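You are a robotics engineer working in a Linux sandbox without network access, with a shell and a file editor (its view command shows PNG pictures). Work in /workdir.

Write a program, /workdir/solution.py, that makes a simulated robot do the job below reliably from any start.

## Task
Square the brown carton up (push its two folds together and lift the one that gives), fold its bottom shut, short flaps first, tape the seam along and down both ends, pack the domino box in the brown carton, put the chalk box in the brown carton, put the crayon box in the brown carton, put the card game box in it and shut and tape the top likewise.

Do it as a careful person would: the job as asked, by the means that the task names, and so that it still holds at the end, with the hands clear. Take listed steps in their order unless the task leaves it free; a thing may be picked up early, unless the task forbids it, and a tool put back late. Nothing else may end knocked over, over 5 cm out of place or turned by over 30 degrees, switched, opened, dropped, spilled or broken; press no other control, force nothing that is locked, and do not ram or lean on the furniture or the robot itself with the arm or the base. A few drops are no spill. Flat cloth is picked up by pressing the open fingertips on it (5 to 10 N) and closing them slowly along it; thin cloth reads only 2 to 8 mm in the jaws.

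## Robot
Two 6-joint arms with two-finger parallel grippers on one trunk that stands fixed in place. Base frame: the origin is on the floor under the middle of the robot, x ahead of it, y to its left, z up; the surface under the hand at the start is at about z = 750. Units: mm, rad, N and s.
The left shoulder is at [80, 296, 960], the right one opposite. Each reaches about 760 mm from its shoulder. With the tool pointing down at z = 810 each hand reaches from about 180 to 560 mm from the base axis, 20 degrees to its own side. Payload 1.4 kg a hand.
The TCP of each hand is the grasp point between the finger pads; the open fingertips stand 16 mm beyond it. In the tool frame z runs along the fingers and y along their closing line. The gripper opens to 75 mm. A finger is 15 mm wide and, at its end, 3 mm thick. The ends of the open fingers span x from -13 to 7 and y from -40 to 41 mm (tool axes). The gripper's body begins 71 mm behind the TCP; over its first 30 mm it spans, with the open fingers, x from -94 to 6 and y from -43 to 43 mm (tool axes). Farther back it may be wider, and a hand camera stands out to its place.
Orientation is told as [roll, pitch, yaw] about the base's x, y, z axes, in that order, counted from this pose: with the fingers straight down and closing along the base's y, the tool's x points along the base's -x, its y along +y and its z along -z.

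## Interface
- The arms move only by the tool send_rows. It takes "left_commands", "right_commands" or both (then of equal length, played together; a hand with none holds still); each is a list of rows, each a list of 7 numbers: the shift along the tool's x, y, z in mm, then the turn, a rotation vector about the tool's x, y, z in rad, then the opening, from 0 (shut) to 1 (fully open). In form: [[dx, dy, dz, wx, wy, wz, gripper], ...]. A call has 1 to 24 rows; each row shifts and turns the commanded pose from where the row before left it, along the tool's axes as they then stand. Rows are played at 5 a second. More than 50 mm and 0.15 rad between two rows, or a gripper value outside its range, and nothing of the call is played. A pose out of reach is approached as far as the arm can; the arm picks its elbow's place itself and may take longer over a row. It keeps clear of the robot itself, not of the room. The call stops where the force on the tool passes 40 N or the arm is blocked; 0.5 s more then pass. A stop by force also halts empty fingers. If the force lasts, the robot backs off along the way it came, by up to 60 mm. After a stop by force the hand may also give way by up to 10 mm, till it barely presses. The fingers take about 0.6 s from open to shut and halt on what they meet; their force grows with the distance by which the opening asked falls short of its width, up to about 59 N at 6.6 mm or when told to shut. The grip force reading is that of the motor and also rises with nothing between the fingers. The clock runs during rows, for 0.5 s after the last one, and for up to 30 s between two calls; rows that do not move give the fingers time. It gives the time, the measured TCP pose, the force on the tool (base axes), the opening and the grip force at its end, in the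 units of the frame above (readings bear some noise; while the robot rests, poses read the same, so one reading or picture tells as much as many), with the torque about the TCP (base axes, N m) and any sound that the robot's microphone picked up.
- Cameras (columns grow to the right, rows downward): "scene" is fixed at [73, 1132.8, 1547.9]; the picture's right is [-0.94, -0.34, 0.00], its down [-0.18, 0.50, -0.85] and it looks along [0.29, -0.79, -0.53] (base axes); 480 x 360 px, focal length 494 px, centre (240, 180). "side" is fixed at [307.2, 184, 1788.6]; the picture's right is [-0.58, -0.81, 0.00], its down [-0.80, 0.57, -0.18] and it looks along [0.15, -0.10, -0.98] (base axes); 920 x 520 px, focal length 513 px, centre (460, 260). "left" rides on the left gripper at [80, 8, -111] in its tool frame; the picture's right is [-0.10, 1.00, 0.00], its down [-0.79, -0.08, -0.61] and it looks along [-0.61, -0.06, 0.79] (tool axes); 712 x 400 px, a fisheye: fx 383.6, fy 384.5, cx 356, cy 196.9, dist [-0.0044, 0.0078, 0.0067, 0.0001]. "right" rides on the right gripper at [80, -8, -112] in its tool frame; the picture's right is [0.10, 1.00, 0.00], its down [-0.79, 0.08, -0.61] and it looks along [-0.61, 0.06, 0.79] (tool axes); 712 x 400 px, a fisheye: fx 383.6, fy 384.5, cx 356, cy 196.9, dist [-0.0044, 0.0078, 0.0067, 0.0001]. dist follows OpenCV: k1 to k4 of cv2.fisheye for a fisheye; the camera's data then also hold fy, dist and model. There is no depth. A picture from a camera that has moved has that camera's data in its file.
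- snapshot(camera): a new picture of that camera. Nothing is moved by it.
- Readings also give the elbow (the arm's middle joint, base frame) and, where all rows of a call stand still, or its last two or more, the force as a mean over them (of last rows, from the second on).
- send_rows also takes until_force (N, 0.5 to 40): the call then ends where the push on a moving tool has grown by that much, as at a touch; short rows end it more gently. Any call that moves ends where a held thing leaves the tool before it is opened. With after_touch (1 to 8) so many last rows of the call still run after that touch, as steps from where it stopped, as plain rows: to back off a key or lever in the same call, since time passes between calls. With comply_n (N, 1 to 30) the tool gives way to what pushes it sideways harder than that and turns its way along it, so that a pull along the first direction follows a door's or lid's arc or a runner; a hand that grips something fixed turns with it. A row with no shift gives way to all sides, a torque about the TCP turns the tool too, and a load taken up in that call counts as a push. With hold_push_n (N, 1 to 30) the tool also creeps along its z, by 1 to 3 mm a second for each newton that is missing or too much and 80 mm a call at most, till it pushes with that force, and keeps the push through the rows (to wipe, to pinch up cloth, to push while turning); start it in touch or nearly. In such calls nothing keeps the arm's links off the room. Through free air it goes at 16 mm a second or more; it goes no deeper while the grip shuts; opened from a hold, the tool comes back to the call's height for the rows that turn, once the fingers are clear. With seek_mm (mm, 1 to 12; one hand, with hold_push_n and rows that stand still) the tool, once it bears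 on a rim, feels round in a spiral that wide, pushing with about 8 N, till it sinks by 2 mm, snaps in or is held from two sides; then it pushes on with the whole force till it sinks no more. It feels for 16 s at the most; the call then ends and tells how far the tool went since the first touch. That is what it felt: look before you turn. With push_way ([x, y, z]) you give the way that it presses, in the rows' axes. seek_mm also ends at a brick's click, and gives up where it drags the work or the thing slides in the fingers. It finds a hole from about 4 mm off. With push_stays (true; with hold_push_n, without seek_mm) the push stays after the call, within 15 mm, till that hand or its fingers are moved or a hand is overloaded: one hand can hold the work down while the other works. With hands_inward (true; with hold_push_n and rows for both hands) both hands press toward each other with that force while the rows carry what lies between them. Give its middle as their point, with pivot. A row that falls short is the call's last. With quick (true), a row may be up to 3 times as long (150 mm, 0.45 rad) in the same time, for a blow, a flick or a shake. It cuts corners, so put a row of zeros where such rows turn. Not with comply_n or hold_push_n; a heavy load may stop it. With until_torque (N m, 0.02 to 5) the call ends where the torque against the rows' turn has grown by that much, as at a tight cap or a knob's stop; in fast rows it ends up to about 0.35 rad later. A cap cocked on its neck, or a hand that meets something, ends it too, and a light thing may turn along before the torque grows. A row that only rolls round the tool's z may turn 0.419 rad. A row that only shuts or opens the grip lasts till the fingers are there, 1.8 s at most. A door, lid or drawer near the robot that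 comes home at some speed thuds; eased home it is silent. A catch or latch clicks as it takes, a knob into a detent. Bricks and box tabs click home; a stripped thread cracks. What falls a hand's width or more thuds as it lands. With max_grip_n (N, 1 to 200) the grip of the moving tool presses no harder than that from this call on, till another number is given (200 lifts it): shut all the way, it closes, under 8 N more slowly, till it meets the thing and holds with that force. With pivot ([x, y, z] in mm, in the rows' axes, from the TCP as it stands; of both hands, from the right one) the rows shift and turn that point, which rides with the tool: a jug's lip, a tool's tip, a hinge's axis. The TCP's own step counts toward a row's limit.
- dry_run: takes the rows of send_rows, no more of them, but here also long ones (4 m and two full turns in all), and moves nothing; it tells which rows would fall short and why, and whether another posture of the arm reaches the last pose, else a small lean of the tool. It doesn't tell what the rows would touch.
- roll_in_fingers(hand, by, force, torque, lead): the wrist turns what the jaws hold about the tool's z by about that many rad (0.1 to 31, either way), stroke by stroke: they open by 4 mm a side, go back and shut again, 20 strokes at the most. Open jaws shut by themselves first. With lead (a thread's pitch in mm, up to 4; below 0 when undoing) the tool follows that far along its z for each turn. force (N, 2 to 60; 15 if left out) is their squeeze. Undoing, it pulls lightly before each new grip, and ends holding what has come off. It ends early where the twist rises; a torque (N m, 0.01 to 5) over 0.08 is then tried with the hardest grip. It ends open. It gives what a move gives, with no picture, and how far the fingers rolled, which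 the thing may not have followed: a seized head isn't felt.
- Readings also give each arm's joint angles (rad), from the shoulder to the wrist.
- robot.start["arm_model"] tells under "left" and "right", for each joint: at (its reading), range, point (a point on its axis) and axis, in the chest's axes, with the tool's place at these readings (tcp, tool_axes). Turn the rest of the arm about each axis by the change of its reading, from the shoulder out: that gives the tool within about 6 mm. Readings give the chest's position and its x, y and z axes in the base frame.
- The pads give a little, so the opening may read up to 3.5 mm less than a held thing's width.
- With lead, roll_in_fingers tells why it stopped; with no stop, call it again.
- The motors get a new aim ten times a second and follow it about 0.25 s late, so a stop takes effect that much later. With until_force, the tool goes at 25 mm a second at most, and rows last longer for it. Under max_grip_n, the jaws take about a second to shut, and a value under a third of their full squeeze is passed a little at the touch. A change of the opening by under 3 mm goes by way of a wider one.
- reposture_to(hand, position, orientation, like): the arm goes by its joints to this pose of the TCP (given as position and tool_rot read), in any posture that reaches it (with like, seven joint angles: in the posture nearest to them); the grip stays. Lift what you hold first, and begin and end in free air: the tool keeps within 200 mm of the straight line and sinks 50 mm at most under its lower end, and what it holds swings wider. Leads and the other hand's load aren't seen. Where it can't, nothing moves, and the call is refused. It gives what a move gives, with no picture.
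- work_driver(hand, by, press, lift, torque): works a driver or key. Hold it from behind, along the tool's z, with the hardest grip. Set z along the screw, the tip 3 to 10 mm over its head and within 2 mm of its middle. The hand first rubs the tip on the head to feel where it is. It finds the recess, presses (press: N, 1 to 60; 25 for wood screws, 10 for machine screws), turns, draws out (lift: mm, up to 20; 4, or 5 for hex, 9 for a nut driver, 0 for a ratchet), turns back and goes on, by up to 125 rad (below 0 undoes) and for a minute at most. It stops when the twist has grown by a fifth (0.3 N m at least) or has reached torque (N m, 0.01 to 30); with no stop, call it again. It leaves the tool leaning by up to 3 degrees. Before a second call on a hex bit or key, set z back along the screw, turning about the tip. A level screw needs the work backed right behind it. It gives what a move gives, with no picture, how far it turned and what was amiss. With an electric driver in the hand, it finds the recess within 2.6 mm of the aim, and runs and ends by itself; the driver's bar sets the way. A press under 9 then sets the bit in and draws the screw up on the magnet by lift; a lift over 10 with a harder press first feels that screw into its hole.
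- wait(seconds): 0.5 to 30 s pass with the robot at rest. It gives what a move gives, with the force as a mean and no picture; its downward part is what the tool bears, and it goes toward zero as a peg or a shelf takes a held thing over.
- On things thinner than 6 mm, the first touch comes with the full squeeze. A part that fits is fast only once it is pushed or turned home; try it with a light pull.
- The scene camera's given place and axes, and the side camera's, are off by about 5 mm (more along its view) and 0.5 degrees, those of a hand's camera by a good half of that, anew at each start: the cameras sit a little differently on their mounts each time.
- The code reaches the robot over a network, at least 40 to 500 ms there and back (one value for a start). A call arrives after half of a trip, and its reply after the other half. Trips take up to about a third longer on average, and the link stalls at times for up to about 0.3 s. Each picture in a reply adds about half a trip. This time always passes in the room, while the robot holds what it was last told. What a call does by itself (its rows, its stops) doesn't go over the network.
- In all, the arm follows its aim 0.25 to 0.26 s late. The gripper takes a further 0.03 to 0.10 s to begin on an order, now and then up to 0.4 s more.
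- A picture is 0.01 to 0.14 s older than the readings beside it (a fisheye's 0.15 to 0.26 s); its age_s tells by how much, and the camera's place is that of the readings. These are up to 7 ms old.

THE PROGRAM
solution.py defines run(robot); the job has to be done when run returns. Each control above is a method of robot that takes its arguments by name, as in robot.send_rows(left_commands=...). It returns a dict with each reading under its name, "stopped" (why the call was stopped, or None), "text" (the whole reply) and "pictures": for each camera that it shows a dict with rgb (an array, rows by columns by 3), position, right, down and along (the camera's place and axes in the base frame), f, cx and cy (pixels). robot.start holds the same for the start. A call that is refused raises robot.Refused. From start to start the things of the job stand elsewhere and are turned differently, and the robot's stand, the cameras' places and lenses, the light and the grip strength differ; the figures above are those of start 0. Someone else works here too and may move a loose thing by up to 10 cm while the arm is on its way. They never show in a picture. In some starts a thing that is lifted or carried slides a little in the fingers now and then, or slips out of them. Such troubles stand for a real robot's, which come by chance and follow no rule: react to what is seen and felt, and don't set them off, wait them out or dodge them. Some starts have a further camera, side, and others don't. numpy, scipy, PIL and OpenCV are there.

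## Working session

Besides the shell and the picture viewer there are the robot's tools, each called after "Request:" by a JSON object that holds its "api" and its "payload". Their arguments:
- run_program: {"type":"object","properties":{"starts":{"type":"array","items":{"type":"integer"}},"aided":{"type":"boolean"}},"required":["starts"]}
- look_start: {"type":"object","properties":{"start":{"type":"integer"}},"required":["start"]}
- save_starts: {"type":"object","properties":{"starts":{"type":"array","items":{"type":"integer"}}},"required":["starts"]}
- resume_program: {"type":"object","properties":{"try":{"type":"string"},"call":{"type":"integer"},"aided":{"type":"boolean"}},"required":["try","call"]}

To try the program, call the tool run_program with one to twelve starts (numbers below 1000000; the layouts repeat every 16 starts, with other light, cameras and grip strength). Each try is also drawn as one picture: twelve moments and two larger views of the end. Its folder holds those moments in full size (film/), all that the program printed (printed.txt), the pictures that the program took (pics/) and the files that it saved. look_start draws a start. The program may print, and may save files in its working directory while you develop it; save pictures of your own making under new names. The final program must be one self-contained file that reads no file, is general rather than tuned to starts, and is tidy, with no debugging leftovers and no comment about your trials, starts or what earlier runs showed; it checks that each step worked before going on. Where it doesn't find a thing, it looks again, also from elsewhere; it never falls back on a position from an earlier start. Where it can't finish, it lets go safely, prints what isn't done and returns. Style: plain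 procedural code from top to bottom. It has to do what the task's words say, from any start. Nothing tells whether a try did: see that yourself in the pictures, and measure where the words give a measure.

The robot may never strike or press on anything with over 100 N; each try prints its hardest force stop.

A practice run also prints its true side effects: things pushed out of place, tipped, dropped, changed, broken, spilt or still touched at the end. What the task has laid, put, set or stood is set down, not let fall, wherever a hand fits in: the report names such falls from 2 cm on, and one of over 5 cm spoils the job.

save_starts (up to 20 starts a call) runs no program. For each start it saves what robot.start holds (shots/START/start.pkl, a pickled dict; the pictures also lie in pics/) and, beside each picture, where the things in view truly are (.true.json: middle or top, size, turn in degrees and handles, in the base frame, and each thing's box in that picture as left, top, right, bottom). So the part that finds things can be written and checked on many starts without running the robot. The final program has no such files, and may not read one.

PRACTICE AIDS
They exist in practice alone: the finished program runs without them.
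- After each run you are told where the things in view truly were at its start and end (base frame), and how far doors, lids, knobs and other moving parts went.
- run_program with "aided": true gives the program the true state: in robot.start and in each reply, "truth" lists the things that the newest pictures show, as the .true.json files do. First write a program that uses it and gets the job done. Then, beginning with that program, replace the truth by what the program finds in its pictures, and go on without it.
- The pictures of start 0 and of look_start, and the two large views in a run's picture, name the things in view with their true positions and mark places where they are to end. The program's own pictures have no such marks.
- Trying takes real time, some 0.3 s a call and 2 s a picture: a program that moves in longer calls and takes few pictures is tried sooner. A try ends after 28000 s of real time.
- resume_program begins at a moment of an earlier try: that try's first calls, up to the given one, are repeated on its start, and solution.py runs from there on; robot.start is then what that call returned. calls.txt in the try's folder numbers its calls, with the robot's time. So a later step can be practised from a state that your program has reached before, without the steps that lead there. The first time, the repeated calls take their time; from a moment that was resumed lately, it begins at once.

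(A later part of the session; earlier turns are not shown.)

```bash
cd /workdir && sed -n 1,330p src/b_vision.py
```

```text
# ---------------------------------------------------------------- pictures

def project(view, points):
    """The pixels at which points appear."""
    local = (points - view['position']) @ view['axes']
    aside = np.hypot(local[..., 0], local[..., 1]) + 1e-9
    angle = np.arctan2(aside, local[..., 2])
    if view['dist'] is None:
        radius = np.tan(np.minimum(angle, 1.3))
    else:
        radius = angle * np.polyval([*view['dist'][::-1], 1], np.minimum(angle, 1.3) ** 2)
    return local[..., :2] * (radius / aside)[..., None] * view['focal'] + view['centre']


def sample(image, pixels):
    """An image's values at pixels; 0 outside it."""
    grid = pixels.reshape(-1, pixels.shape[-2], 2).astype(np.float32)
    values = cv2.remap(image, grid[..., 0], grid[..., 1], cv2.INTER_LINEAR)
    return values.reshape(pixels.shape[:-1] + image.shape[2:])


def robot_parts(camera):
    """Clouds of points, each round a part of the robot that may hide something from a camera."""
    parts = [block((-80, -425, 820), (160, 425, BEAM[3]))] if camera not in HANDS else []
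    for hand in HANDS:
        position, tool = pose(hand)
        inner = jaw_width(hand) / 2
        finger = np.vstack([block((-13, inner, 16), (7, inner + 4, 16)), block((-94, inner + 3, -58), (8, inner + 27, -71))])
        pieces = [finger, finger * vec(1, -1, 1), block((-96, -52, -71), (8, 52, -101))]
        if camera != hand:
            pieces += [block((-80, -40, -100), (-5, 40, -270)), block((-140, -36, -125), (-44, 36, -205)),
                       block((0, -18, -100), (100, 18, -138))]
            hinges = arm_chain(hand, arm_joints(hand, position, tool))[2]
            shoulder, elbow, fore = (point for _, point in hinges[1:4])
            crook = elbow + about(hinges[2][0], -76) @ unit(fore - elbow) * 60
            parts += [np.vstack([point + LINK for point in link]) for link in ((shoulder, elbow), (elbow, crook, fore))]
        parts += [position + piece @ tool.T for piece in pieces]
    return parts


def camera_place(camera, picture):
    """A camera's true position and axes, and how these would change with each of its faults."""
    turn, _, back = np.linalg.svd(np.column_stack([picture[key] for key in ('right', 'down', 'along')]))
    position, turn, joints = vec(*picture['position']), turn @ back, np.zeros((6, 6))
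    if camera in HANDS:
        (read, read_tool), (true, tool) = read_pose(camera), pose(camera)
        position, turn = true + tool @ read_tool.T @ (position - read), tool @ read_tool.T @ turn
        hinges = arm_chain(camera, arm_joints(camera, true, tool))[2]
        gauged, _, gauged_hinges = arm_chain(camera, GAUGED_JOINTS)
        joints = np.array([[*np.radians(np.cross(axis, position - point) - np.cross(gauged_axis, gauged - gauged_point)), *axis]
                           for (axis, point), (gauged_axis, gauged_point) in zip(hinges, gauged_hinges)]).T
    mount = block_diag(turn, turn)
    return shifted_camera(position, turn, mount @ world['faults'][camera][:6]), np.hstack([mount, joints])


def shifted_camera(position, turn, error):
    return position + error[:3], Rotation.from_rotvec(np.radians(error[3:])).as_matrix() @ turn


def corrected(view, error):
    """The view from a camera that is shifted and turned a little from its expected place."""
    position, turn = shifted_camera(*view['expected'], error)
    return {**view, 'error': error, 'position': position, 'axes': turn}


def as_view(camera, picture):
    """A picture with its colours balanced on grey things, and the mask of what the robot leaves in sight."""
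    expected, sway = camera_place(camera, picture)
    view = corrected({'name': camera, 'expected': expected, 'sway': sway, 'focal': vec(picture['f'], picture.get('fy', picture['f'])),
                      'centre': vec(picture['cx'], picture['cy']) - 0.5, 'dist': picture.get('dist')}, np.zeros(6))
    rgb = cv2.GaussianBlur(picture['rgb'].astype(np.float32), (0, 0), 0.8) + 4
    grey = rgb[(np.ptp(rgb, axis=2) < 0.22 * rgb.mean(axis=2)) & (abs(rgb.mean(axis=2) - 75) < 45)]
    if len(grey) > 500:
        rgb *= np.median(grey.mean(axis=1, keepdims=True) / grey, axis=0)
    channels = rgb @ CHANNELS.T.astype(np.float32)
    view['chroma'] = channels[..., 1:] / channels[..., :1]
    light = cv2.GaussianBlur(channels[..., 0], (0, 0), 2)[..., None]
    view['slopes'] = [cv2.Sobel(channels, -1, x, y, scale=1 / 8) / light for x, y in ((1, 0), (0, 1))]
    hidden = np.zeros(rgb.shape[:2], np.uint8)
    for part in robot_parts(camera):
        cloud = (part[:, None] + (part[None] - part[:, None]) * np.linspace(0, 0.5, 4)[:, None, None, None]).reshape(-1, 3)
        rays = cloud - view['position']
        cloud = cloud[rays @ view['axes'][:, 2] > 0.3 * np.linalg.norm(rays, axis=1)]
        if len(cloud) > 2:
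            cv2.fillConvexPoly(hidden, cv2.convexHull(project(view, cloud).astype(np.int32)), 1)
    hidden[[0, -1]], hidden[:, [0, -1]] = 1, 1
    view['clear'] = 1 - cv2.dilate(hidden, np.ones((7, 7), np.uint8)).astype(np.float32)
    return view


def look(cameras=CAMERAS):
    """New views from those of the cameras that there are."""
    dwell(0.5)
    return [as_view(camera, arms['robot'].snapshot(camera=camera)['pictures'][camera])
            for camera in cameras if camera in arms['cameras']]


def lookouts(cameras=CAMERAS):
    """Take the hands to one raised place after another, and give the views from each."""
    for joints in LOOKOUTS:
        aims = {hand: (*arm_chain(hand, joints * SIDE[hand] ** vec(1, 0, 0, 0, 1, 1))[:2], 1., ZERO) for hand in HANDS}
        aims = {hand: aim for hand, aim in aims.items()
                if not len(arms['held'][hand]) and distance_to_block(hand_points(hand, *aim[:2]), *world['bulk']).min() > 30}
        if aims:
            swing(**aims)
            yield look(cameras)


def look_round(found, complaint):
    """Look from here, and then from elsewhere, until something is found in the views; gives these views."""
    for views in chain([look()], lookouts()):
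        if found(views):
            return views
    raise Trouble(complaint)


def likeness(view, colour):
    """For each pixel, from 0 to 1, how well it has a colour."""
    hue, tolerance, weakest = COLOURS[colour]
    strength = np.linalg.norm(view['chroma'], axis=2)
    miss = abs(wrapped(np.degrees(np.arctan2(view['chroma'][..., 1], view['chroma'][..., 0])) - hue))
    return np.clip((strength - weakest) / 0.04 + 0.5, 0, 1) * np.clip((tolerance - miss) / 8 + 0.5, 0, 1)


# ---------------------------------------------------------------- fitting shapes to pictures
# A shape is an array of faces, each a parallelogram given by its four corners.

def placed(faces, x, y, yaw):
    return vec(x, y, 0) + faces @ about_z(yaw).T


def walls(ring, low, high):
    """Upright faces between the (x, y) points of a line."""
    return np.array([[(*a, low), (*b, low), (*b, high), (*a, high)] for a, b in zip(ring, ring[1:])], float)


def cuboid(low, high):
    ring = [(low[0], low[1]), (high[0], low[1]), (high[0], high[1]), (low[0], high[1])]
    return np.vstack([walls(ring + ring[:1], low[2], high[2]), [[(*corner, z) for corner in ring] for z in (high[2], low[2])]])


def disc(centre, radius):
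    rim = [centre + heading(angle) * radius for angle in range(0, 360, 20)]
    return np.array([[rim[k - 1], rim[k], rim[k + 8], rim[k + 9]] for k in range(9)])


def spread_over(faces, spacing):
    """Points all over a shape."""
    points = []
    for a, b, _, d in faces:
        u, v = ((np.arange(count) + 0.5) / count for count in (int(np.linalg.norm(end - a) / spacing) + 1 for end in (b, d)))
        points.append((a + u[:, None, None] * (b - a) + v[:, None] * (d - a)).reshape(-1, 3))
    return np.vstack(points)


def lead_of(faces, origin, points):
    """How far before each point a shape cuts the line of sight to it; -inf where the line misses."""
    corner, a, b = faces[:, 0], faces[:, 1] - faces[:, 0], faces[:, 3] - faces[:, 0]
    normal = np.cross(a, b)
    rays = points - origin
    share = ((corner - origin) * normal).sum(axis=1) / (rays @ normal.T + 1e-9)
    hits = origin + share[..., None] * rays[:, None] - corner
    scale = (normal ** 2).sum(axis=1, keepdims=True)
    inside = [abs((hits * dual / scale).sum(axis=2) - 0.5) < 0.5 for dual in (np.cross(b, normal), np.cross(normal, a))]
    return np.where(inside[0] & inside[1] & (share > 0), 1 - share, -np.inf).max(axis=1) * np.linalg.norm(rays, axis=1)


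def edge_marks(faces, spacing):
    """Marks along a shape's edges, each as the numbers of the edge's two corners and a share of the way."""
    corners, done, marks = faces.reshape(-1, 3), set(), []
    for first in range(len(corners)):
        second = first - first % 4 + (first + 1) % 4
        middle = tuple(np.round(corners[first] + corners[second]))
        count = int(np.linalg.norm(corners[second] - corners[first]) / spacing + 0.7) * (middle not in done)
        done.add(middle)
        marks += [(first, second, (k + 0.5) / count) for k in range(count)]
    return np.array(marks)


def marked(faces, marks):
    """The points at marks, and the ways along their edges."""
    a, b = (faces.reshape(-1, 3)[marks[:, k].astype(int)] for k in (0, 1))
    return a + (b - a) * marks[:, 2:], (b - a) / np.linalg.norm(b - a, axis=1, keepdims=True)


def match_edges(view, faces, marks, colour, reach, screen):
    """Look within reach across a shape's visible edges for the edges in a picture.

    Gives the marks in sight, and for each the pixel found, the picture's normal in mm a pixel, and how clear the edge is.
    """
    points, ways = marked(faces, marks)
    across = np.cross(ways, points - view['position'])
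    slant = np.linalg.norm(across, axis=1) / np.linalg.norm(points - view['position'], axis=1)
    across /= np.linalg.norm(across, axis=1, keepdims=True) + 1e-9
    sides = [np.isfinite(lead_of(faces, view['position'], points + across * step)) * 1. for step in (2, -2)]
    inward = sides[0] - sides[1]
    pixels = project(view, points)
    seen = (lead_of(screen, view['position'], points) < 5) & (sample(view['clear'], pixels) > 0.9) & (slant > 0.25)
    if colour in EDGE_HUES:
        seen &= inward != 0
    if not seen.any():
        return marks[seen], np.zeros((0, 2)), np.zeros((0, 2)), np.zeros(0)
    points, ways, across, inward, pixels = (part[seen] for part in (points, ways, across, inward, pixels))
    along = project(view, points + ways) - pixels
    normal = along[:, ::-1] * vec(1, -1) / np.linalg.norm(along, axis=1, keepdims=True)
    scale = ((project(view, points + across) - pixels) * normal).sum(axis=1, keepdims=True)
    offsets = np.linspace(-reach, reach, 21 + 2 * reach)
    probes = pixels[:, None] + (normal * scale)[:, None] * offsets[:, None]
    slope = sum(sample(view['slopes'][k], probes + along[:, None] * step) * (normal * np.sign(scale))[:, None, k, None]
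                for k in (0, 1) for step in (-3, 0, 3)) / 3
    if colour in EDGE_HUES:
        strength = slope[..., 1:] @ heading(EDGE_HUES[colour])[:2] * inward[:, None]
    else:
        strength = np.hypot(slope[..., 0] * 0.3, slope[..., 1])
    strength = strength * sample(view['clear'], probes)
    peaks = np.pad((strength[:, 1:-1] >= strength[:, :-2]) & (strength[:, 1:-1] >= strength[:, 2:]), ((0, 0), (1, 1)))
    clearness = np.maximum(0, 1 - 0.006 / np.maximum(strength, 1e-6)) * peaks
    best = np.arange(len(points)), (clearness * np.exp(-(offsets / reach) ** 2 / 2)).argmax(axis=1)
    return marks[seen], probes[best], normal / scale, clearness[best]


def fit(views, parts, guess, spread, reaches, screen=NO_SHAPE, faults=None):
    """Adjust some numbers, and the cameras' places, until shapes lie on their edges in the pictures.

    parts(numbers) gives (shape, colour, spacing of marks) for each thing, and spread tells how far the guess may be off.
    Each column of faults is a further way in which the cameras may be off together.
    Gives the numbers, the share of the last thing's edges that were found, and the amount of each fault.
    """
    count = len(guess)
    prior = np.concatenate([guess, np.zeros(6 * len(views))])
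    state = np.concatenate([guess] + [view['error'] for view in views])
    freedom = np.diag(np.concatenate([spread] + [HAND_JITTER if view['name'] in HANDS else FIXED_JITTER for view in views]))
    if faults is not None:
        freedom = np.hstack([freedom, np.pad(faults, ((count, 0), (0, 0)))])
    marks = [edge_marks(faces, spacing) for faces, _, spacing in parts(guess)]

    def misses(things, camera, matches):
        return np.concatenate([((project(camera, marked(faces, found[0])[0]) - found[1]) * found[2]).sum(axis=1)
                               for (faces, _, _), found in zip(things, matches)])

    for reach in reaches:
        things, nudged = parts(state[:count]), [parts(state[:count] + nudge) for nudge in np.eye(count) * 0.01]
        solid = np.vstack([faces for faces, _, _ in things] + [screen])
        miss, clearness, last, by_numbers, by_camera = [], [], [], [], []
        for view in views:
            matches = [match_edges(view, faces, spots, colour, reach, solid) for (faces, colour, _), spots in zip(things, marks)]
            miss.append(misses(things, view, matches))
            clearness += [found[3] for found in matches]
            last += [np.full(len(found[3]), found is matches[-1]) for found in matches]
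            by_numbers.append(np.reshape([misses(other, view, matches) - miss[-1] for other in nudged], (count, len(miss[-1]))).T)
            by_camera.append(np.transpose([misses(things, corrected(view, view['error'] + nudge), matches) - miss[-1]
                                           for nudge in np.eye(6) * 0.01]))
        slopes = np.hstack([np.vstack(by_numbers), block_diag(*by_camera)]) / 0.01
        miss, clearness, last = np.concatenate(miss), np.concatenate(clearness), np.concatenate(last)
        at_prior, pulls = miss - slopes @ (state - prior), slopes @ freedom
        for width in np.linspace(0.6, 0.2, 6) * max(reach, 6):
            weighted = pulls.T * clearness / (1 + (miss / width) ** 2) ** 2 / 16
            amounts = -np.linalg.solve(weighted @ pulls + np.eye(len(weighted)), weighted @ at_prior)
            miss = at_prior + pulls @ amounts
        state = prior + freedom @ amounts
        views[:] = [corrected(view, error) for view, error in zip(views, state[count:].reshape(-1, 6))]
    return state[:count], (last & (clearness > 0.3) & (abs(miss) < 2.5)).sum() / (last.sum() + 10), amounts[len(state):]


def search(views, maps, points, weights, xs, ys, yaws):
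    """The score, place and yaw, out of a grid, at which points fall best on the views' maps."""
    places = np.array([(x, y, 0) for x in xs for y in ys])
    best = (-np.inf,)
    for yaw in yaws:
        cloud = places[:, None] + points @ about_z(yaw).T
        scores = sum(sample(image * view['clear'], project(view, cloud)) @ weights for view, image in zip(views, maps))
        best = max(best, (scores.max() / abs(weights).sum(), *places[scores.argmax(), :2], yaw))
    return best


def around(middle, reach, step):
    return middle + np.arange(-reach, reach + 1, step)


# ---------------------------------------------------------------- the board

def mat_faces(room=0.):
    x, y = np.array(BOARD_SIZE) / 2 - 12.5 + room
    return np.array([[(x, y, BOARD_TOP), (-x, y, BOARD_TOP), (-x, -y, BOARD_TOP), (x, -y, BOARD_TOP)]])


def mat_part():
    centre, yaw = world['board']
    return placed(mat_faces(), *centre[:2], yaw), 'mat', 20


def calibrate(views, parts, guess, spread, reaches):
    """Fit shapes that end with the mat, and with them the faults of cameras and joints; gives the numbers, or None."""
    spreads = {camera: HAND_FAULTS if camera in HANDS else FIXED_FAULTS for camera in CAMERAS}
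    faults = np.vstack([np.hstack([view['sway'] * spreads[camera] * (camera == view['name']) for camera in CAMERAS]) for view in views])
    numbers, support, amounts = fit(views, parts, guess, spread, reaches, faults=faults)
    world['debug'] = support
    if support < 0.45:
        return None
    world['board'] = flat(numbers[-3:]), numbers[-1]
    for camera, amount in zip(CAMERAS, amounts.reshape(-1, 12)):
        world['faults'][camera] = world['faults'][camera] + amount * spreads[camera]
    views[:] = [corrected({**view, 'expected': (view['position'], view['axes'])}, np.zeros(6)) for view in views]
    return numbers


def find_board(views):
    """Find the dark mat in its wooden frame."""
    rings = [marked(mat_faces(room), edge_marks(mat_faces(), 50))[0] for room in (-22, 22)]
    maps = [cv2.blur(1 - 2 * np.clip((view['chroma'][..., 0] - 0.03) / 0.05, 0, 1), (5, 5)) for view in views]
    _, *place = search(views, maps, np.vstack(rings), np.repeat([1., -1.], len(rings[0])),
                       around(450, 160, 10), around(0, 240, 10), around(0, 12, 3))
    return calibrate(views, lambda place: [(placed(mat_faces(), *place), 'mat', 16)], place, (30, 30, 5),
                     (60, 45, 30, 20, 12, 8, 5, 4)) is not None


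def on_whole_board(step, beyond=20):
    centre = world['board'][0]
    return around(centre[0], BOARD_SIZE[0] / 2 + beyond, step), around(centre[1], BOARD_SIZE[1] / 2 + beyond, step)


def near(centre, reach, step):
    return around(centre[0], reach, step), around(centre[1], reach, step)


# ---------------------------------------------------------------- boxes and tape gun

def box_faces(length, width, height):
    return cuboid((-length / 2, -width / 2, BOARD_TOP), (length / 2, width / 2, BOARD_TOP + height))
```

```bash
cd /workdir && sed -n 330,629p src/b_vision.py; cat dev/aid.py
```

```text
def gun_faces():
    """The red parts, and the tape, in the gun's axes."""
    hub = GUN_HUB + vec(6, 1, 0)
    roll = [(hub + heading(angle) * 54)[:2] for angle in range(0, 361, 20)]
    return (np.vstack([disc(hub + UP * 26, 37), cuboid((-292, 22, -19), (-167, 42, 19))]),
            np.vstack([walls(roll, -24, 24), disc(hub + UP * 24, 54), disc(hub - UP * 24, 54)]))


def lying(faces):
    """A part of the gun as it lies, from the foot of its hub."""
    return faces - GUN_HUB + UP * GUN_LYING_Z


def hide(view, faces):
    """A mask without what a shape covers."""
    mask = np.ones_like(view['clear'])
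    for face in faces:
        rim = np.vstack([np.linspace(face[k - 1], face[k], 6) for k in range(4)])
        cv2.fillPoly(mask, [project(view, rim).astype(np.int32)], 0)
    return cv2.erode(mask, np.ones((9, 9), np.uint8))


def filled(mask):
    """Each patch of a mask filled out to its convex outline, as a box is without its print."""
    patches = np.zeros_like(mask)
    for contour in cv2.findContours((mask > 0.5).astype(np.uint8), cv2.RETR_EXTERNAL, cv2.CHAIN_APPROX_SIMPLE)[0]:
        if cv2.contourArea(contour) > 12:
            cv2.fillConvexPoly(patches, cv2.convexHull(contour), 1)
    return patches


def locate_box(views, name, places):
    """Find a box among some places, lying flat or, as it may after a fall, on its side."""
    length, width, height = BOXES[name]
    gun = placed(lying(np.vstack(gun_faces())), *world['gun'][0][:2], world['gun'][1])
    maps = [filled(likeness(view, name) * (hide(view, gun) if name == 'domino box' else 1)) for view in views]
    points = spread_over(box_faces(length, width, height)[:5], 24)
    weights = np.ones(len(points))
    _, x, y, _ = search(views, maps, points, weights, *places, (0, 60, 120))
    score, *guess = search(views, maps, points, weights, *near((x, y), 36, 6), range(0, 180, 10))
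    if score < 0.3:
        return False
    plain = [{**view, 'slopes': [slope * (1 - cv2.erode(patch, np.ones((9, 9), np.uint8)))[..., None] for slope in view['slopes']]}
             for view, patch in zip(views, maps)]
    trials = []
    for size, doubt in (((length, width, height), 0.), ((length, height, width), 0.12)):
        place, support, _ = fit(list(plain), lambda place: [mat_part(), (placed(box_faces(*size), *place), name, 6)], guess,
                                (20, 20, 20), (16, 10, 6, 4), np.vstack([world['shape'], gun]))
        trials.append((support - doubt, size, *place))
    support, size, x, y, yaw = max(trials)
    world['debug'] = score, [trial[0] for trial in trials]
    if support > 0.45:
        world['boxes'][name], world['sizes'][name] = (vec(x, y, 0), yaw), size
    return support > 0.45


def find_box(name):
    look_round(lambda views: locate_box(views, name, on_whole_board(14)), f'the {name} is not to be seen')


def see_box(name, hand):
    return locate_box(look((hand, 'scene', 'side')), name, near(world['boxes'][name][0], 110, 12))


def locate_gun(views, places):
    red, tape = (lying(faces) for faces in gun_faces())
    maps = [likeness(view, 'red') - likeness(view, 'tape') for view in views]
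    clouds = [spread_over(red[:9], 20), spread_over(red[[-2]], 10), spread_over(tape[:18:2], 30)]
    points = np.vstack(clouds)
    weights = np.concatenate([np.full(len(cloud), sign / len(cloud)) for cloud, sign in zip(clouds, (1, 1, -1))])
    _, x, y, _ = search(views, maps, points, weights, *places, range(0, 360, 60))
    score, *place = search(views, maps, points, weights, *near((x, y), 24, 6), range(-180, 180, 5))
    if score < 0.3:
        return False
    (x, y, yaw), support, _ = fit(list(views), lambda place: [mat_part(), (placed(red, *place), 'red', 6)], place, (20, 20, 15),
                                  (14, 9, 6, 4), np.vstack([world['shape'], placed(tape[:18] - UP * 8, *place)]))
    world['debug'] = score, support
    if support > 0.35:
        world['gun'] = vec(x, y, 0), yaw
    return support > 0.35


def find_gun():
    look_round(lambda views: locate_gun(views, on_whole_board(14)) or locate_gun(views, on_whole_board(14, 150)),
               'the tape gun is not to be seen')


def see_gun():
    return locate_gun(look(('right', 'scene', 'side')), near(world['gun'][0], 110, 12))


def handle_stays():
    """Whether the gun's handle is still seen under the hand."""
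    hub, yaw = world['gun']
    share = colour_share(look(('right', 'scene', 'side')), 'red', placed(lying(spread_over(gun_faces()[0][[-2]], 8)), *hub[:2], yaw))
    world['debug'] = share
    return share > 0.5


# ---------------------------------------------------------------- carton

def carton_faces(corner=90., upper=(0, 0, 0, 0), thickness=2.):
    """Walls, upper flaps and lower flaps about the carton's middle: its long walls run along x, and it is open along z.

    Each four come in the order long, short, long, short.
    """
    ring = [vec(a * LENGTH / 2, b * thickness, 0) + heading(corner) * b * 70 for a, b in ((1, 1), (-1, 1), (-1, -1), (1, -1), (1, 1))]
    sides, ups, downs = [], [], []
    for k, (a, b) in enumerate(zip(ring, ring[1:])):
        hinge, inward = UP * (HEIGHT / 2 + 3.5 * (1 - k % 2)), np.cross(UP, unit(b - a))
        sides.append([a - hinge, b - hinge, b + hinge, a + hinge])
        for flaps, sign, angle in ((ups, 1, upper[k]), (downs, -1, 0)):
            reach = (UP * sign * cos(radians(angle)) + inward * sin(radians(angle))) * (FLAP + 1.5)
            flaps.append([a + hinge * sign, b + hinge * sign, b + hinge * sign + reach, a + hinge * sign + reach])
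    return np.array(sides + ups + downs)


def tube_faces(x, y, yaw, angle):
    """The carton lying open-ended on a long wall, its short walls risen by an angle."""
    faces = carton_faces(180 - angle, thickness=3.5)[..., [2, 0, 1]]
    return placed(faces + UP * (BOARD_TOP + 3.5) + corner_offset(angle) / 2, x, y, yaw)


def side_faces(x, y, way):
    """The carton lying on a long wall with its shut bottom ahead."""
    return placed(carton_faces(upper=(90, 90, 90, 90))[..., [2, 0, 1]] + UP * (BOARD_TOP + WIDTH / 2), x, y, way - 90)


def standing_faces(level, x, y, way, corner, *flaps):
    faces = carton_faces(corner, flaps) if level == BOTTOM_UP_Z else carton_faces(corner, flaps)[:8]
    return placed(faces + UP * level, x, y, way)


def is_shut(flaps):
    return len(flaps) == 4 and min(flaps) > 85


def carton_family(posture):
    """For a posture: the shape, the headings to try, guesses at its further numbers, and how far all may be off."""
    if posture == LYING:
        return tube_faces, around(0, 50, 10), [(2,), (25,), (45,), (65,), (86,)], (20, 20, 6, 8)
    if posture == ON_SIDE:
        return side_faces, around(90, 50, 10), [()], (20, 20, 8)
    return partial(standing_faces, posture), range(0, 180, 10), [(89, *world['flaps'][posture])], (20, 20, 8, 1.5, 6, 6, 6, 6)


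def best_place(views, faces, places, yaws):
    """Where a shape of the carton covers the most cardboard and the least of anything else."""
    maps = [cv2.blur(likeness(view, 'cardboard') * 2 - 1, (5, 5)) for view in views]
    points = spread_over(faces, 60)
    return search(views, maps, points, np.ones(len(points)), *places, yaws)[1:]


def fit_carton(views, posture, guess, reaches=(28, 20, 12, 7, 4)):
    """The support and the numbers of the carton's shape in a posture, and the views as adjusted to it."""
    shape, _, _, spread = carton_family(posture)
    views, spread = list(views), spread[:4] + (0.3,) * 4 if is_shut(guess[4:]) else spread
    numbers, support, _ = fit(views, lambda numbers: [mat_part(), (shape(*numbers), 'cardboard', 12)], guess, spread, reaches)
    return support, list(numbers), posture, views


def refit_flaps(views, level, numbers):
    """Where an upper flap is not seen as expected, try it at all other angles."""
    def support(flap, angle):
        faces = standing_faces(level, *numbers[:4 + flap], angle, *numbers[5 + flap:])
        marks = edge_marks(faces, 12)
        marks = marks[marks[:, 0] // 4 == 4 + flap]
        clearness = np.concatenate([match_edges(view, faces, marks, 'cardboard', 3, faces)[3] for view in views])
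        return (clearness > 0.4).sum() / (len(clearness) + 10)

    for flap in (0, 2, 1, 3):
        expected = support(flap, numbers[4 + flap])
        if expected < 0.6:
            best, angle = max((support(flap, angle), angle) for angle in range(-12, 130, 4))
            if best > max(0.55, expected + 0.15):
                numbers[4 + flap] = angle
    return fit_carton(views, level, numbers, (12, 7, 4))


def note_carton(posture, numbers):
    """Keep the carton's place, its shape, and the block round it that the hands have to pass."""
    x, y, yaw = numbers[:3]
    world['posture'], world['shape'] = posture, carton_family(posture)[0](*numbers)
    if posture == LYING:
        world['tube'] = vec(x, y, 0), yaw, numbers[3]
    else:
        world['carton'] = vec(x, y, 0), yaw % 180
        world['flaps'][posture] = numbers[4:]
    local = world['shape'].reshape(-1, 3) @ about_z(yaw)
    low, high = local.min(axis=0), local.max(axis=0)
    world['footprint'] = about_z(yaw) @ flat(low + high) / 2, yaw, (high - low)[:2]
    world['bulk'] = (*world['footprint'], high[2]) if high[2] > BOARD_TOP + 40 else NOTHING


def locate_carton(views, postures):
    """Find the carton in whichever of the postures fits best, near its expected place if it has one."""
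    guesses = []
    for posture in postures:
        shape, yaws, rests, _ = carton_family(posture)
        expected = world['tube' if posture == LYING else 'carton']
        if expected:
            guesses += [(posture, vec(*expected[0][:2], expected[1], *rest)) for rest in rests]
        places = near(expected[0], 130, 13) if expected else on_whole_board(16)
        guesses += [(posture, vec(*best_place(views, shape(0, 0, 0, *rest), places, yaws), *rest)) for rest in rests[:None if expected else 1]]
    trials = []
    for nudge in [ZERO] + [heading(angle) * 26 + UP * 7 * (-1) ** k for k, angle in enumerate(range(0, 360, 45))]:
        trials += [fit_carton(views, posture, guess + np.pad(nudge, (0, len(guess) - 3))) for posture, guess in guesses]
        support, numbers, posture, fitted = max(trials, key=lambda trial: trial[0])
        if support > 0.56:
            break
    if posture in (BOTTOM_UP_Z, UPRIGHT_Z) and not is_shut(world['flaps'][posture]):
        support, numbers, _, fitted = refit_flaps(fitted, posture, numbers)
    world['debug'] = support, [round(trial[0], 2) for trial in trials]
    if support > 0.48:
        note_carton(posture, numbers)
        views[:] = fitted
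    return support > 0.48


def see_carton(*postures):
    return look_round(lambda views: locate_carton(views, postures), 'the carton is not to be seen as it should stand')


def tube_stays():
    centre, yaw, angle = world['tube']
    support, numbers, _, _ = fit_carton(look(), LYING, [*centre[:2], yaw, angle])
    world['debug'] = support, numbers
    return support > 0.3 and np.linalg.norm(numbers[:2] - centre[:2]) < 10 and abs(numbers[2] - yaw) < 4


def see_taped_carton(level):
    """Find the carton with its upper flaps shut, or else sprung back; gives the views."""
    def found(views, flaps):
        world['flaps'][level] = flaps
        return locate_carton(views, [level])

    return look_round(lambda views: found(views, SHUT) or found(views, SPRUNG), 'the carton is not to be seen as it should stand')


def roller_error(level):
    """How far across the seam the roller is from its read place, as the left hand sees the gun's tape beyond the shut flaps."""
    centre, way = world['carton']
    _, (x, y, yaw, *_), _, (view, *_) = fit_carton(look(), level, [*centre[:2], way, 89, *SHUT], (16, 11, 7, 4))
    strip = np.array([(ahead, np.interp(ahead, [-55, -8], [66, -8]), aside) for ahead in range(-35, 2, 3) for aside in range(-33, 34, 2)])
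    inside = abs(strip[:, 2]) < 24
    position, tool = pose('right')
    place, grip = gun_grip(*TAPING_GRIP)
    errors = np.arange(-40, 41)
    points = position + (strip - place) @ grip @ tool.T + heading(way - 90) * errors[:, None, None]
    shown = sample(likeness(view, 'tape') * view['clear'], project(view, placed(points - centre, x, y, yaw - way)))
    scores = shown[:, inside].mean(axis=1) - shown[:, ~inside].mean(axis=1)
    world['debug'] = scores.max()
    return errors[scores.argmax()] if scores.max() > 0.35 else np.inf


def colour_share(views, colour, points):
    """The share of some points on or in the carton at which at least one view shows a colour."""
    shown = [sample(likeness(view, colour) * view['clear'], project(view, points))
             * (lead_of(world['shape'], view['position'], points) < 3) for view in views]
    return (np.max(shown, axis=0) > 0.4).mean()


def recalibrate(views):
    """Fit the boxes, the flat carton and the mat all at once: they pin the cameras down better than the mat alone."""
    def parts(numbers):
        *boxes, board = np.reshape(numbers[4:], (-1, 3))
        return ([(placed(box_faces(*world['sizes'][name]), *place), name, 8) for name, place in zip(BOXES, boxes)]
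                + [(tube_faces(*numbers[:4]), 'cardboard', 12), (placed(mat_faces(), *board), 'mat', 16)])

    places = [world['tube'], *(world['boxes'][name] for name in BOXES), world['board']]
    calibrate(views, parts, np.concatenate([[*centre[:2], *rest] for centre, *rest in places]),
              (20, 20, 6, 2) + (20, 20, 10) * len(BOXES) + (10, 10, 2), (20, 14, 9, 6, 4))


def locate_things(views):
    if not locate_carton(views, [LYING]):
        see_carton(LYING)
    if not locate_gun(views, on_whole_board(14)):
        find_gun()
    for name in BOXES:
        if not locate_box(views, name, on_whole_board(14)):
            find_box(name)


def survey():
    """Find the board and the things on it, and from them the faults of cameras and joints."""
    views = [as_view(camera, picture) for camera, picture in arms['robot'].start['pictures'].items()]
    move(**{hand: [hover(hand, aim, max(0., 1040 - aim[0][2]))] for hand, aim in arms['aim'].items()})
    for count, more in enumerate(lookouts(HANDS)):
        views += more + (look(('scene', 'side')) if count == 1 else [])
        if count >= 3 and find_board(views):
            break
    else:
        raise Trouble('the board is not to be seen')
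    views = views[len(arms['cameras']):]
    locate_things(views)
    recalibrate(views)
    locate_things(views)
"""dev wrapper: builds the job from src/, adds logging, checkpoints, and checks vision against the truth"""
import sys,pickle,os,types,time,copy
sys.path.insert(0,'/workdir/dev')
import numpy as np, cv2, lib, steps
from kin import *
cv2.setNumThreads(1)
np.set_printoptions(precision=1,suppress=True,linewidth=200)
FILES=('a_motion.py','b_vision.py','c_steps.py')
SUBS=[]
def build(vision=True):
    J=types.ModuleType('job')
    for f in FILES:
        s=open(f'/workdir/src/{f}').read()
        for a,b in SUBS: s=s.replace(a,b)
        exec(compile(s,f,'exec'),J.__dict__)
    return J
class Spy:
    def __init__(s,r,n=0): s.r=r; s.start=r.start; s.n=n; s.last=r.start; s.truth={}; s.pics=[]; s.cur={}; s.fresh={}; s.shots={}; s.note(r.start)
    def note(s,r):
        if 'left_position' in r: s.last=r
        for t in r.get('truth') or []: s.truth[t['name']]=s.fresh[t['name']]=t
        s.cur={t['name']:t for t in r.get('truth') or []} or s.cur
    def T(s): return s.cur
    @property
    def Refused(s): return getattr(s.r,'Refused',KeyError)
    def __getattr__(s,k):
        def f(**kw):
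            try: r=getattr(s.r,k)(**kw)
            finally: s.n+=1
            s.note(r)
            if k=='snapshot': s.shots[kw['camera']]={**{a:b for a,b in r['pictures'][kw['camera']].items() if a!='rgb'},'call':s.n}
            s.hook(k,kw,r)
            return r
        return f
class TT:
    def __init__(s,t): s.t=t
    def T(s): return s.t
def fmt(v,n=0): return ' '.join(f'{x:.{n}f}' for x in v)
def state(spy):
    T=spy.T(); o=steps.cpose(spy) if T else None; g=lambda n:(f"{T['brown carton '+n]['now']:.0f}" if 'brown carton '+n in T else '?')
    if o is None: return ''
    return f"C {fmt(o[0])} top {o[1][0,0]:.2f} {o[1][1,0]:.2f} {o[1][2,0]:.2f} az {degrees(atan2(o[1][1,1],o[1][0,1]))%180:.0f} th {o[2]:.0f} b "+' '.join(g(k+' bottom flap') for k in('left','right','front','back'))+' t '+' '.join(g(k+' top flap') for k in('left','right','front','back'))
def callers(depth=1):
    f=sys._getframe(depth); names=[]
    while f:
        if f.f_code.co_filename in FILES[1:] and not f.f_code.co_name.startswith(('<','attempt','look_round')): names.append(f'{f.f_code.co_name}:{f.f_lineno}')
        f=f.f_back
    return names
def true_gun(J,T):
    g=T['red tape gun']; return J.flat(np.array(g['centre'])+Rz(radians(g['yaw']))@V(31,7.5,0)),g['yaw']
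def true_carton(J,T,allT):
    """posture and numbers"""
    o=steps.cpose(TT(T)) or steps.cpose(TT(allT)); c,R,th=o
    g=lambda n,end:allT.get(f'brown carton {n} {end} flap',{'now':0})['now']
    a=degrees(atan2(R[1,1],R[0,1]))%180
    if abs(R[2,0])>0.7:
        end='bottom' if R[2,0]<0 else 'top'
        return (J.BOTTOM_UP_Z if R[2,0]<0 else J.UPRIGHT_Z),[*c[:2],a,th,g('front',end),g('left',end),g('back',end),g('right',end)]
    if max(g('front','bottom'),g('back','bottom'))>60: return J.ON_SIDE,[*c[:2],a]
    return J.LYING,[*(c-R@V(0,-70*cos(radians(th)),70*sin(radians(th))))[:2],a-90,th]
def fake_layer(J,spy):
    W=J.world
    def survey():
        for _ in zip(range(4),J.lookouts()): pass
        import lay; k=int(os.environ['LAY'])%16; W['board']=V(*lay.BOARD[k],0),0.
        T={**lay.truth(k+16),**lay.truth(k)}; T.setdefault('red tape gun',{'centre':[lay.BOARD[k][0]+9,lay.BOARD[k][1]-360,788],'yaw':0})
        for n in J.BOXES: W['boxes'][n]=J.flat(T[n]['centre']),T[n]['yaw']
        W['gun']=true_gun(J,T); t=T['brown carton inside']; y=t['yaw']+90; J.note_carton(J.LYING,[*(np.array(t['top'])+Rz(radians(y))@V(45,0,0))[:2],y,0.])
        rng=np.random.default_rng(int(os.environ['LAY']))
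        for h in J.HANDS: W['faults'][h]=J.HAND_FAULTS*rng.normal(size=12)*float(os.environ.get('OFF',0)); J.accept_pose(h,1.)
    def see_carton(p,*others):
        if p==J.LYING: J.note_carton(p,[*W['tube'][0][:2],*W['tube'][1:]])
        else: J.note_carton(p,[*W['carton'][0][:2],W['carton'][1]]+([] if p==J.ON_SIDE else [89,*W['flaps'][p]]))
        return []
    put=J.set_box_down
    def set_box_down(hand,aim):
        f=sys._getframe(1).f_locals; W['boxes'][f['name']]=f['centre'],f['yaw']; put(hand,aim)
    yes=lambda *a:True
    J.__dict__.update(look=lambda *a:[],survey=survey,see_carton=see_carton,tube_stays=yes,see_box=yes,find_box=yes,see_gun=yes,find_gun=yes,handle_stays=yes,
                      roller_error=lambda v:0.,see_taped_carton=lambda level:(W['flaps'].update({level:J.SHUT}),see_carton(level))[1],colour_share=lambda *a:1.,set_box_down=set_box_down)
def shadow_layer(J,spy,mend):
    W=J.world; O=dict(J.__dict__); out=open('vis.txt','w'); aided=bool(spy.truth)
    def say(what,bad,*t):
        d=W.pop('debug',None); d=str(d) if d is None or isinstance(d,(list,tuple)) else f'{d:.2f}'
        d=__import__('re').sub(r'np.float64|array| ','',__import__('re').sub(r'(\.\d\d)\d+',r'\1',d))
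        print(len(spy.pics)-1,f'c{spy.n}','FAIL' if bad else 'ok',what,*t,d[:110],f'cpu{time.process_time()-clock[0]:.0f}',file=out,flush=True); clock[0]=time.process_time()
    clock=[time.process_time()]
    def look(*a):
        spy.fresh={}; spy.shots={}; views=O['look'](*a)
        spy.pics.append(dict(tag='<'.join(n.split(':')[0] for n in callers()[:4]),n=spy.n,pics=spy.shots,truth=dict(spy.fresh),alltruth=dict(spy.truth),world=copy.deepcopy(W),
                             held=copy.deepcopy(J.arms['held']),reply={k:v for k,v in spy.last.items() if k not in('pictures','truth')}))
        pickle.dump(spy.pics,open('looks.pkl','wb'))
        return views
    def find_board(views):
        ok=O['find_board'](views); say('board',not ok,*( [fmt(W['board'][0][:2],1),fmt([W['board'][1]],1)]+[fmt(W['faults'][h][6:],1)+' |' for h in J.HANDS] if ok else [])); return ok
    def locate_carton(views,postures):
        ok=O['locate_carton'](views,postures); p=W.get('posture')
        got=[] if not ok else [*W['tube'][0][:2],*W['tube'][1:]] if p==J.LYING else [*W['carton'][0][:2],W['carton'][1],*W['flaps'][p]]
        if not aided: say(f'carton {p}',not ok,fmt(got)); return ok
        tp,tn=true_carton(J,spy.fresh,spy.truth); e=[got[0]-tn[0],got[1]-tn[1],J.wrapped(got[2]-tn[2],180)] if ok else [0,0,0]
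        bad=not ok or p!=tp or hypot(*e[:2])>13 or abs(e[2])>4
        if ok and p==tp==J.LYING: e.append(got[3]-tn[3]); bad|=abs(e[3])>6
        fl=''
        if ok and p==tp and len(tn)>4:
            fl=f'flaps {fmt(got[3:])} true {fmt(tn[4:])}'; bad|=max(abs(min(got[3+k::2])-min(tn[4+k::2])) for k in(0,1))>14
        say(f'carton {p}'+(f' true {tp}' if p!=tp else ''),bad,'e',fmt(e,1),fl)
        if bad and mend and tp in postures: J.note_carton(tp,tn); return True
        return ok
    def locate_box(views,name,places):
        ok=O['locate_box'](views,name,places)
        if not aided or name not in spy.truth: say(name,not ok,*([fmt([*W['boxes'][name][0][:2],W['boxes'][name][1]]),W['sizes'][name]] if ok else [])); return ok
        t=spy.truth[name]; true=J.flat(t['centre']),t['yaw']; e=[*(W['boxes'][name][0]-true[0])[:2],J.wrapped(W['boxes'][name][1]-true[1],180)] if ok else [0,0,0]
        flat=t.get('tilt',0)<10; bad=not ok or hypot(*e[:2])>7 or abs(e[2])>7 or flat!=(W['sizes'][name]==J.BOXES[name])
        say(name+' '+callers()[0].split(':')[0],bad,'e',fmt(e,1),'' if flat else f"tilt {t['tilt']}")
        if bad and mend and flat: W['boxes'][name]=true; W['sizes'][name]=J.BOXES[name]; return True
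        return ok
    def locate_gun(views,places):
        ok=O['locate_gun'](views,places)
        if not aided or 'red tape gun' not in spy.truth: say('gun',not ok,*([fmt([*W['gun'][0][:2],W['gun'][1]])] if ok else [])); return ok
        true=true_gun(J,spy.truth); e=[*(W['gun'][0]-true[0])[:2],J.wrapped(W['gun'][1]-true[1])] if ok else [0,0,0]; bad=not ok or hypot(*e[:2])>10 or abs(e[2])>5
        say('gun',bad,'e',fmt(e,1))
        if bad and mend: W['gun']=true; return True
        return ok
    def roller_error(level):
        got=O['roller_error'](level); true=got
        if aided:
            rim,al,ac=J.carton_axes(level); tc=true_carton(J,spy.fresh,spy.truth)[1]
            true=J.heading(tc[2]-90)@(lib.true_gun(spy.truth['red tape gun'],J.pose('right')[1]@J.gun_grip(1,15)[1].T)[0]-V(tc[0],tc[1],0))-ac@(J.roller_position()-rim)-4
        say('roller',abs(got-true)>5 or abs(got)>18,f'{got:.0f} true {true:.1f}'); return got
    def check(name,truth):
        def f(*a):
            got=O[name](*a); t=truth(*a) if aided else True; say(name,got!=t,got); return t if mend and aided else got
        return f
    def tube_true(): tn=true_carton(J,spy.fresh,spy.truth)[1]; return bool(np.linalg.norm(tn[:2]-W['tube'][0][:2])<15)
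    def taped(level): return min(spy.truth[f"brown carton {n} {'bottom' if level==J.BOTTOM_UP_Z else 'top'} flap"]['now'] for n in('front','back'))>80
    def packed(name): return bool(J.gap(J.flat(np.array(spy.truth[name]['centre']))[None],(*W['carton'],(200,140)))<0)
    off=J.back_off
    def back_off():
        say('back_off',True,repr(sys.exc_info()[1])[:150],'<'.join(f'{f.name}:{f.lineno}' for f in __import__('traceback').extract_tb(sys.exc_info()[2])[::-1] if f.filename==FILES[2])[:80]); off()
    J.__dict__.update(look=look,find_board=find_board,locate_carton=locate_carton,locate_box=locate_box,locate_gun=locate_gun,roller_error=roller_error,back_off=back_off,
        tube_stays=check('tube_stays',tube_true),handle_stays=check('handle_stays',lambda:bool(np.linalg.norm(true_gun(J,spy.truth)[0]-W['gun'][0])<12)),
        is_taped=check('is_taped',taped),is_packed=check('is_packed',packed))
def make(mend=True,frm=None,steps_=None,patch=None):
    """frm=(run,step): go on from that run's checkpoint"""
    def run(robot):
        fake=type(robot).__name__=='Fake2'; J=build(); spy=Spy(robot); J.begin(spy); first=0; marks={}
        fake_layer(J,spy) if fake else shadow_layer(J,spy,mend)
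        if frm:
            marks=pickle.load(open(f'/workdir/runs/{frm[0]}/marks.pkl','rb')); m=marks[frm[1]]; first=frm[1]; marks={k:v for k,v in marks.items() if k<first}
            J.world.update(m['world']); J.arms.update(m['arms']); spy.n=m['n']; spy.truth={**m['truth'],**spy.truth}
        if patch: patch(J,spy)
        out=open('trace.txt','w')
        def hook(k,kw,r):
            if fake: return robot.check(J,k,kw)
            if k=='snapshot': return
            names=callers(); hs=[h for h in J.HANDS if h+'_commands' in kw or kw.get('hand')==h]; J.arms['reply']=r
            goal={**{h:J.arms['aim'][h] for h in hs},**{h:w[-1] for h,w in sys._getframe(2).f_locals.get('rows',{}).items()}}
            s=f"{spy.n} t{r['clock']:.0f} {'REPOSTURE '*(k=='reposture_to')}{'<'.join(names[:2])} "+' '.join(f"{h[0]}[{fmt(J.pose(h)[0]-goal[h][0])} F {fmt(r[h+'_wrist_force'])} w{J.jaw_width(h):.0f}]" for h in hs)+' | '+state(spy)
            g=spy.T().get('red tape gun')
            if g and J.arms['load']['right'] and J.world['carton'] and any(n.startswith('run_tape') for n in names):
                o=steps.cpose(spy); e=J.heading(J.world['carton'][1]); A=np.array([e,np.cross(e,lib.UP),lib.UP])
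                if o: s+=' roller '+fmt(A@(lib.true_gun(g,J.pose('right')[1]@J.gun_grip(1,15)[1].T)[0]-o[0]-lib.UP*52.3))
            for n in list(J.BOXES)+['red tape gun']*(not J.arms['load']['right']):
                if n in spy.T():
                    t=spy.T()[n]
                    if np.abs(np.array(t['centre'])-seen.get(n,0)).max()>1.5: s+=f" {n[:4]} {fmt(t['centre'])} y{t['yaw']:.0f} t{t.get('tilt',0):.0f}"
                    seen[n]=np.array(t['centre'])
            s+=' '+' '.join(l[:150] for l in r['text'].split('\n') if l.startswith(('heard','stopped')) or 'reach' in l)
            print(s,file=out,flush=True)
        seen={}; spy.hook=hook
        def marked(i,step):
            def f():
                marks[i]=dict(n=spy.n,world=copy.deepcopy(J.world),arms={k:copy.deepcopy(v) for k,v in J.arms.items() if k not in('robot','reply')},truth=copy.deepcopy(spy.truth),reply={k:v for k,v in spy.last.items() if k!='pictures'})
                pickle.dump(marks,open('marks.pkl','wb')); print('STEP',i,'call',spy.n,'t',spy.last['clock'],file=out,flush=True)
                try: step()
                except J.Trouble:
                    if fake: print(''.join(__import__('traceback').format_exc().splitlines(True)[-7:]))
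                    raise
            return f
        job=J.JOB+[('end',lambda:None)]
        J.JOB[:]=[(w,marked(i,step if i<(steps_ or 99) else lambda:None)) for i,(w,step) in enumerate(job) if first<=i<=(steps_ or 99)]
        J.begin=lambda r:None
        if fake:
            off=J.back_off
            def back_off(): print('# back_off',repr(sys.exc_info()[1]),[f'{f.name}:{f.lineno}' for f in __import__('traceback').extract_tb(sys.exc_info()[2]) if f.filename==FILES[2]][-2:]); off()
            J.back_off=back_off
        J.run(spy)
        if not fake: print('t',spy.last['clock'],'cpu',round(time.process_time()),'MB',__import__('resource').getrusage(0).ru_maxrss//1024,state(spy))
    return run
def exp(run_,call,fn,mend=False):
    """go on from a look of an earlier run (resume at the call number of its last snapshot) with fn(J,spy)"""
    def patch(J,spy):
        L=[l for l in pickle.load(open(f'/workdir/runs/{run_}/looks.pkl','rb')) if l['n']<=call][-1]
        J.world.update(L['world']); spy.n=call; spy.truth={**L['alltruth'],**spy.truth}
        J.arms['reply']=spy.last={**L['reply'],**{k:v for k,v in spy.start.items() if k!='pictures'}}; J.arms['cameras']=list(pickle.load(open(f'/workdir/runs/{run_}/looks.pkl','rb'))[0]['pics'])
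        for h in J.HANDS: J.accept_pose(h,1.)
        J.arms['astray']=set(J.HANDS)
        def step():
            for h in J.HANDS: J.regain_pose(h)
            fn(J,spy)
        J.JOB[:]=[('exp',step)]
    return make(mend,None,None,patch)
def foreign(run_,step_,fn,call=0):
    """go on in a try that has no log, with the world from another try's checkpoint"""
    def patch(J,spy):
        m=pickle.load(open(f'/workdir/runs/{run_}/marks.pkl','rb'))[step_]
        J.world.update(m['world']); spy.n=call; spy.truth={**m['truth'],**spy.truth}; J.arms['cameras']=m['arms']['cameras']
        def step():
            J.dwell(0.5)
            for h in J.HANDS: J.accept_pose(h,1.)
            J.arms['astray']=set(J.HANDS)
            for h in J.HANDS: J.regain_pose(h)
            fn(J,spy)
        J.JOB[:]=[('exp',step)]
    return make(False,None,None,patch)
```

```bash
cd /workdir && ls runs | tail -40 | tr '\n' ' '; echo; grep -l "back_off" runs/*/vis.txt | wc -l; grep -H "back_off" runs/*/vis.txt | grep -i -E "gun|tape" | cut -c1-230
```

```text
060_start103 061_start112 061_start113 061_start114 061_start116 061_start118 061_start119 061_start121 061_start122 061_start123 061_start127 062_start114 062_start127 063_start114 064_start114 065_start114 066_start114 067_start128 067_start129 067_start130 067_start131 067_start133 067_start134 067_start137 067_start140 067_start141 067_start143 068_start129 069_start144 069_start145 069_start146 069_start148 069_start150 069_start151 069_start152 069_start154 069_start155 069_start157 069_start158 069_start159 
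26
runs/054_start32/vis.txt:27 c257 FAIL back_off Stopped('stopped in row 7 (right hand): the held thing left the tool; the commanded pose is now the measured one') lay_gun:712<take_gun:747<apply_tape:842<attempt:26 None cpu0
runs/054_start41/vis.txt:19 c180 FAIL back_off Stopped('stopped in row 7 (right hand): the held thing left the tool; the commanded pose is now the measured one') lay_gun:712<take_gun:747<apply_tape:842<attempt:26 None cpu0
runs/062_start114/vis.txt:33 c344 FAIL back_off Trouble('the carton is not to be seen as it should stand') is_taped:874<tape_seam:889<run:996 None cpu0
runs/064_start114/vis.txt:9 c355 FAIL back_off Stopped('stopped in row 1 (right hand): the held thing left the tool; the commanded pose is now the measured one') take_gun:764<apply_tape:865<run:996 None cpu0
runs/067_start129/vis.txt:46 c509 FAIL back_off Stopped('stopped in row 24 (right hand): the held thing left the tool; the commanded pose is now the measured one') put_gun_down:779<apply_tape:876<attempt:27 None cpu0
runs/067_start129/vis.txt:50 c537 FAIL back_off Stopped('the right hand cannot reach') approach:125<grip_gun:715<carry_gun_home:786<attempt:27 None cpu0
runs/067_start129/vis.txt:51 c545 FAIL back_off Stopped('the right hand cannot reach') approach:125<grip_gun:715<carry_gun_home:786<attempt:27 None cpu0
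runs/067_start129/vis.txt:52 c553 FAIL back_off Stopped('the right hand cannot reach') approach:125<grip_gun:715<carry_gun_home:786<attempt:27 None cpu0
runs/067_start129/vis.txt:53 c561 FAIL back_off Trouble('the tape gun does not lie in its place') put_gun_back:799<run:1003 None cpu0
runs/067_start140/vis.txt:59 c623 FAIL back_off Stopped('stopped in row 1 (right hand): the held thing left the tool; the commanded pose is now the measured one') lay_gun:740<carry_gun_home:787<attempt:27 None cpu0
runs/069_start148/vis.txt:23 c227 FAIL back_off Stopped('stopped in row 14 (right hand): the held thing left the tool; the commanded pose is now the measured one') apply_tape:875<attempt:27 None cpu0
runs/069_start148/vis.txt:28 c258 FAIL back_off Stopped('the right hand cannot reach') grip_gun:721<take_gun:775<carry_gun_home:787<attempt:27 None cpu0
runs/069_start148/vis.txt:30 c274 FAIL back_off Stopped('the right hand cannot reach') grip_gun:721<take_gun:775<carry_gun_home:787<attempt:27 None cpu0
runs/069_start148/vis.txt:32 c290 FAIL back_off Stopped('the right hand cannot reach') grip_gun:721<take_gun:775<carry_gun_home:787<attempt:27 None cpu0
runs/069_start148/vis.txt:34 c306 FAIL back_off Stopped('the right hand cannot reach') grip_gun:721<take_gun:775<carry_gun_home:787<attempt:27 None cpu0
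runs/069_start148/vis.txt:36 c322 FAIL back_off Stopped('the right hand cannot reach') grip_gun:721<take_gun:775<carry_gun_home:787<attempt:27 None cpu0
runs/069_start148/vis.txt:37 c331 FAIL back_off Trouble('the tape gun does not lie in its place') put_gun_back:799<tape_seam:904<run:1009 None cpu0
runs/069_start155/vis.txt:50 c501 FAIL back_off Stopped('stopped in row 9 (right hand): the held thing left the tool; the commanded pose is now the measured one') apply_tape:875<attempt:27 None cpu0
runs/069_start155/vis.txt:55 c533 FAIL back_off Stopped('the right hand cannot reach') grip_gun:721<take_gun:775<carry_gun_home:787<attempt:27 None cpu0
runs/069_start155/vis.txt:57 c549 FAIL back_off Stopped('the right hand cannot reach') grip_gun:721<take_gun:775<carry_gun_home:787<attempt:27 None cpu0
runs/069_start155/vis.txt:59 c565 FAIL back_off Stopped('the right hand cannot reach') grip_gun:721<take_gun:775<carry_gun_home:787<attempt:27 None cpu0
runs/069_start155/vis.txt:61 c581 FAIL back_off Stopped('the right hand cannot reach') grip_gun:721<take_gun:775<carry_gun_home:787<attempt:27 None cpu0
runs/069_start155/vis.txt:63 c597 FAIL back_off Stopped('the right hand cannot reach') grip_gun:721<take_gun:775<carry_gun_home:787<attempt:27 None cpu0
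runs/069_start155/vis.txt:64 c606 FAIL back_off Trouble('the tape gun does not lie in its place') put_gun_back:799<tape_seam:904<run:1009 None cpu0
```

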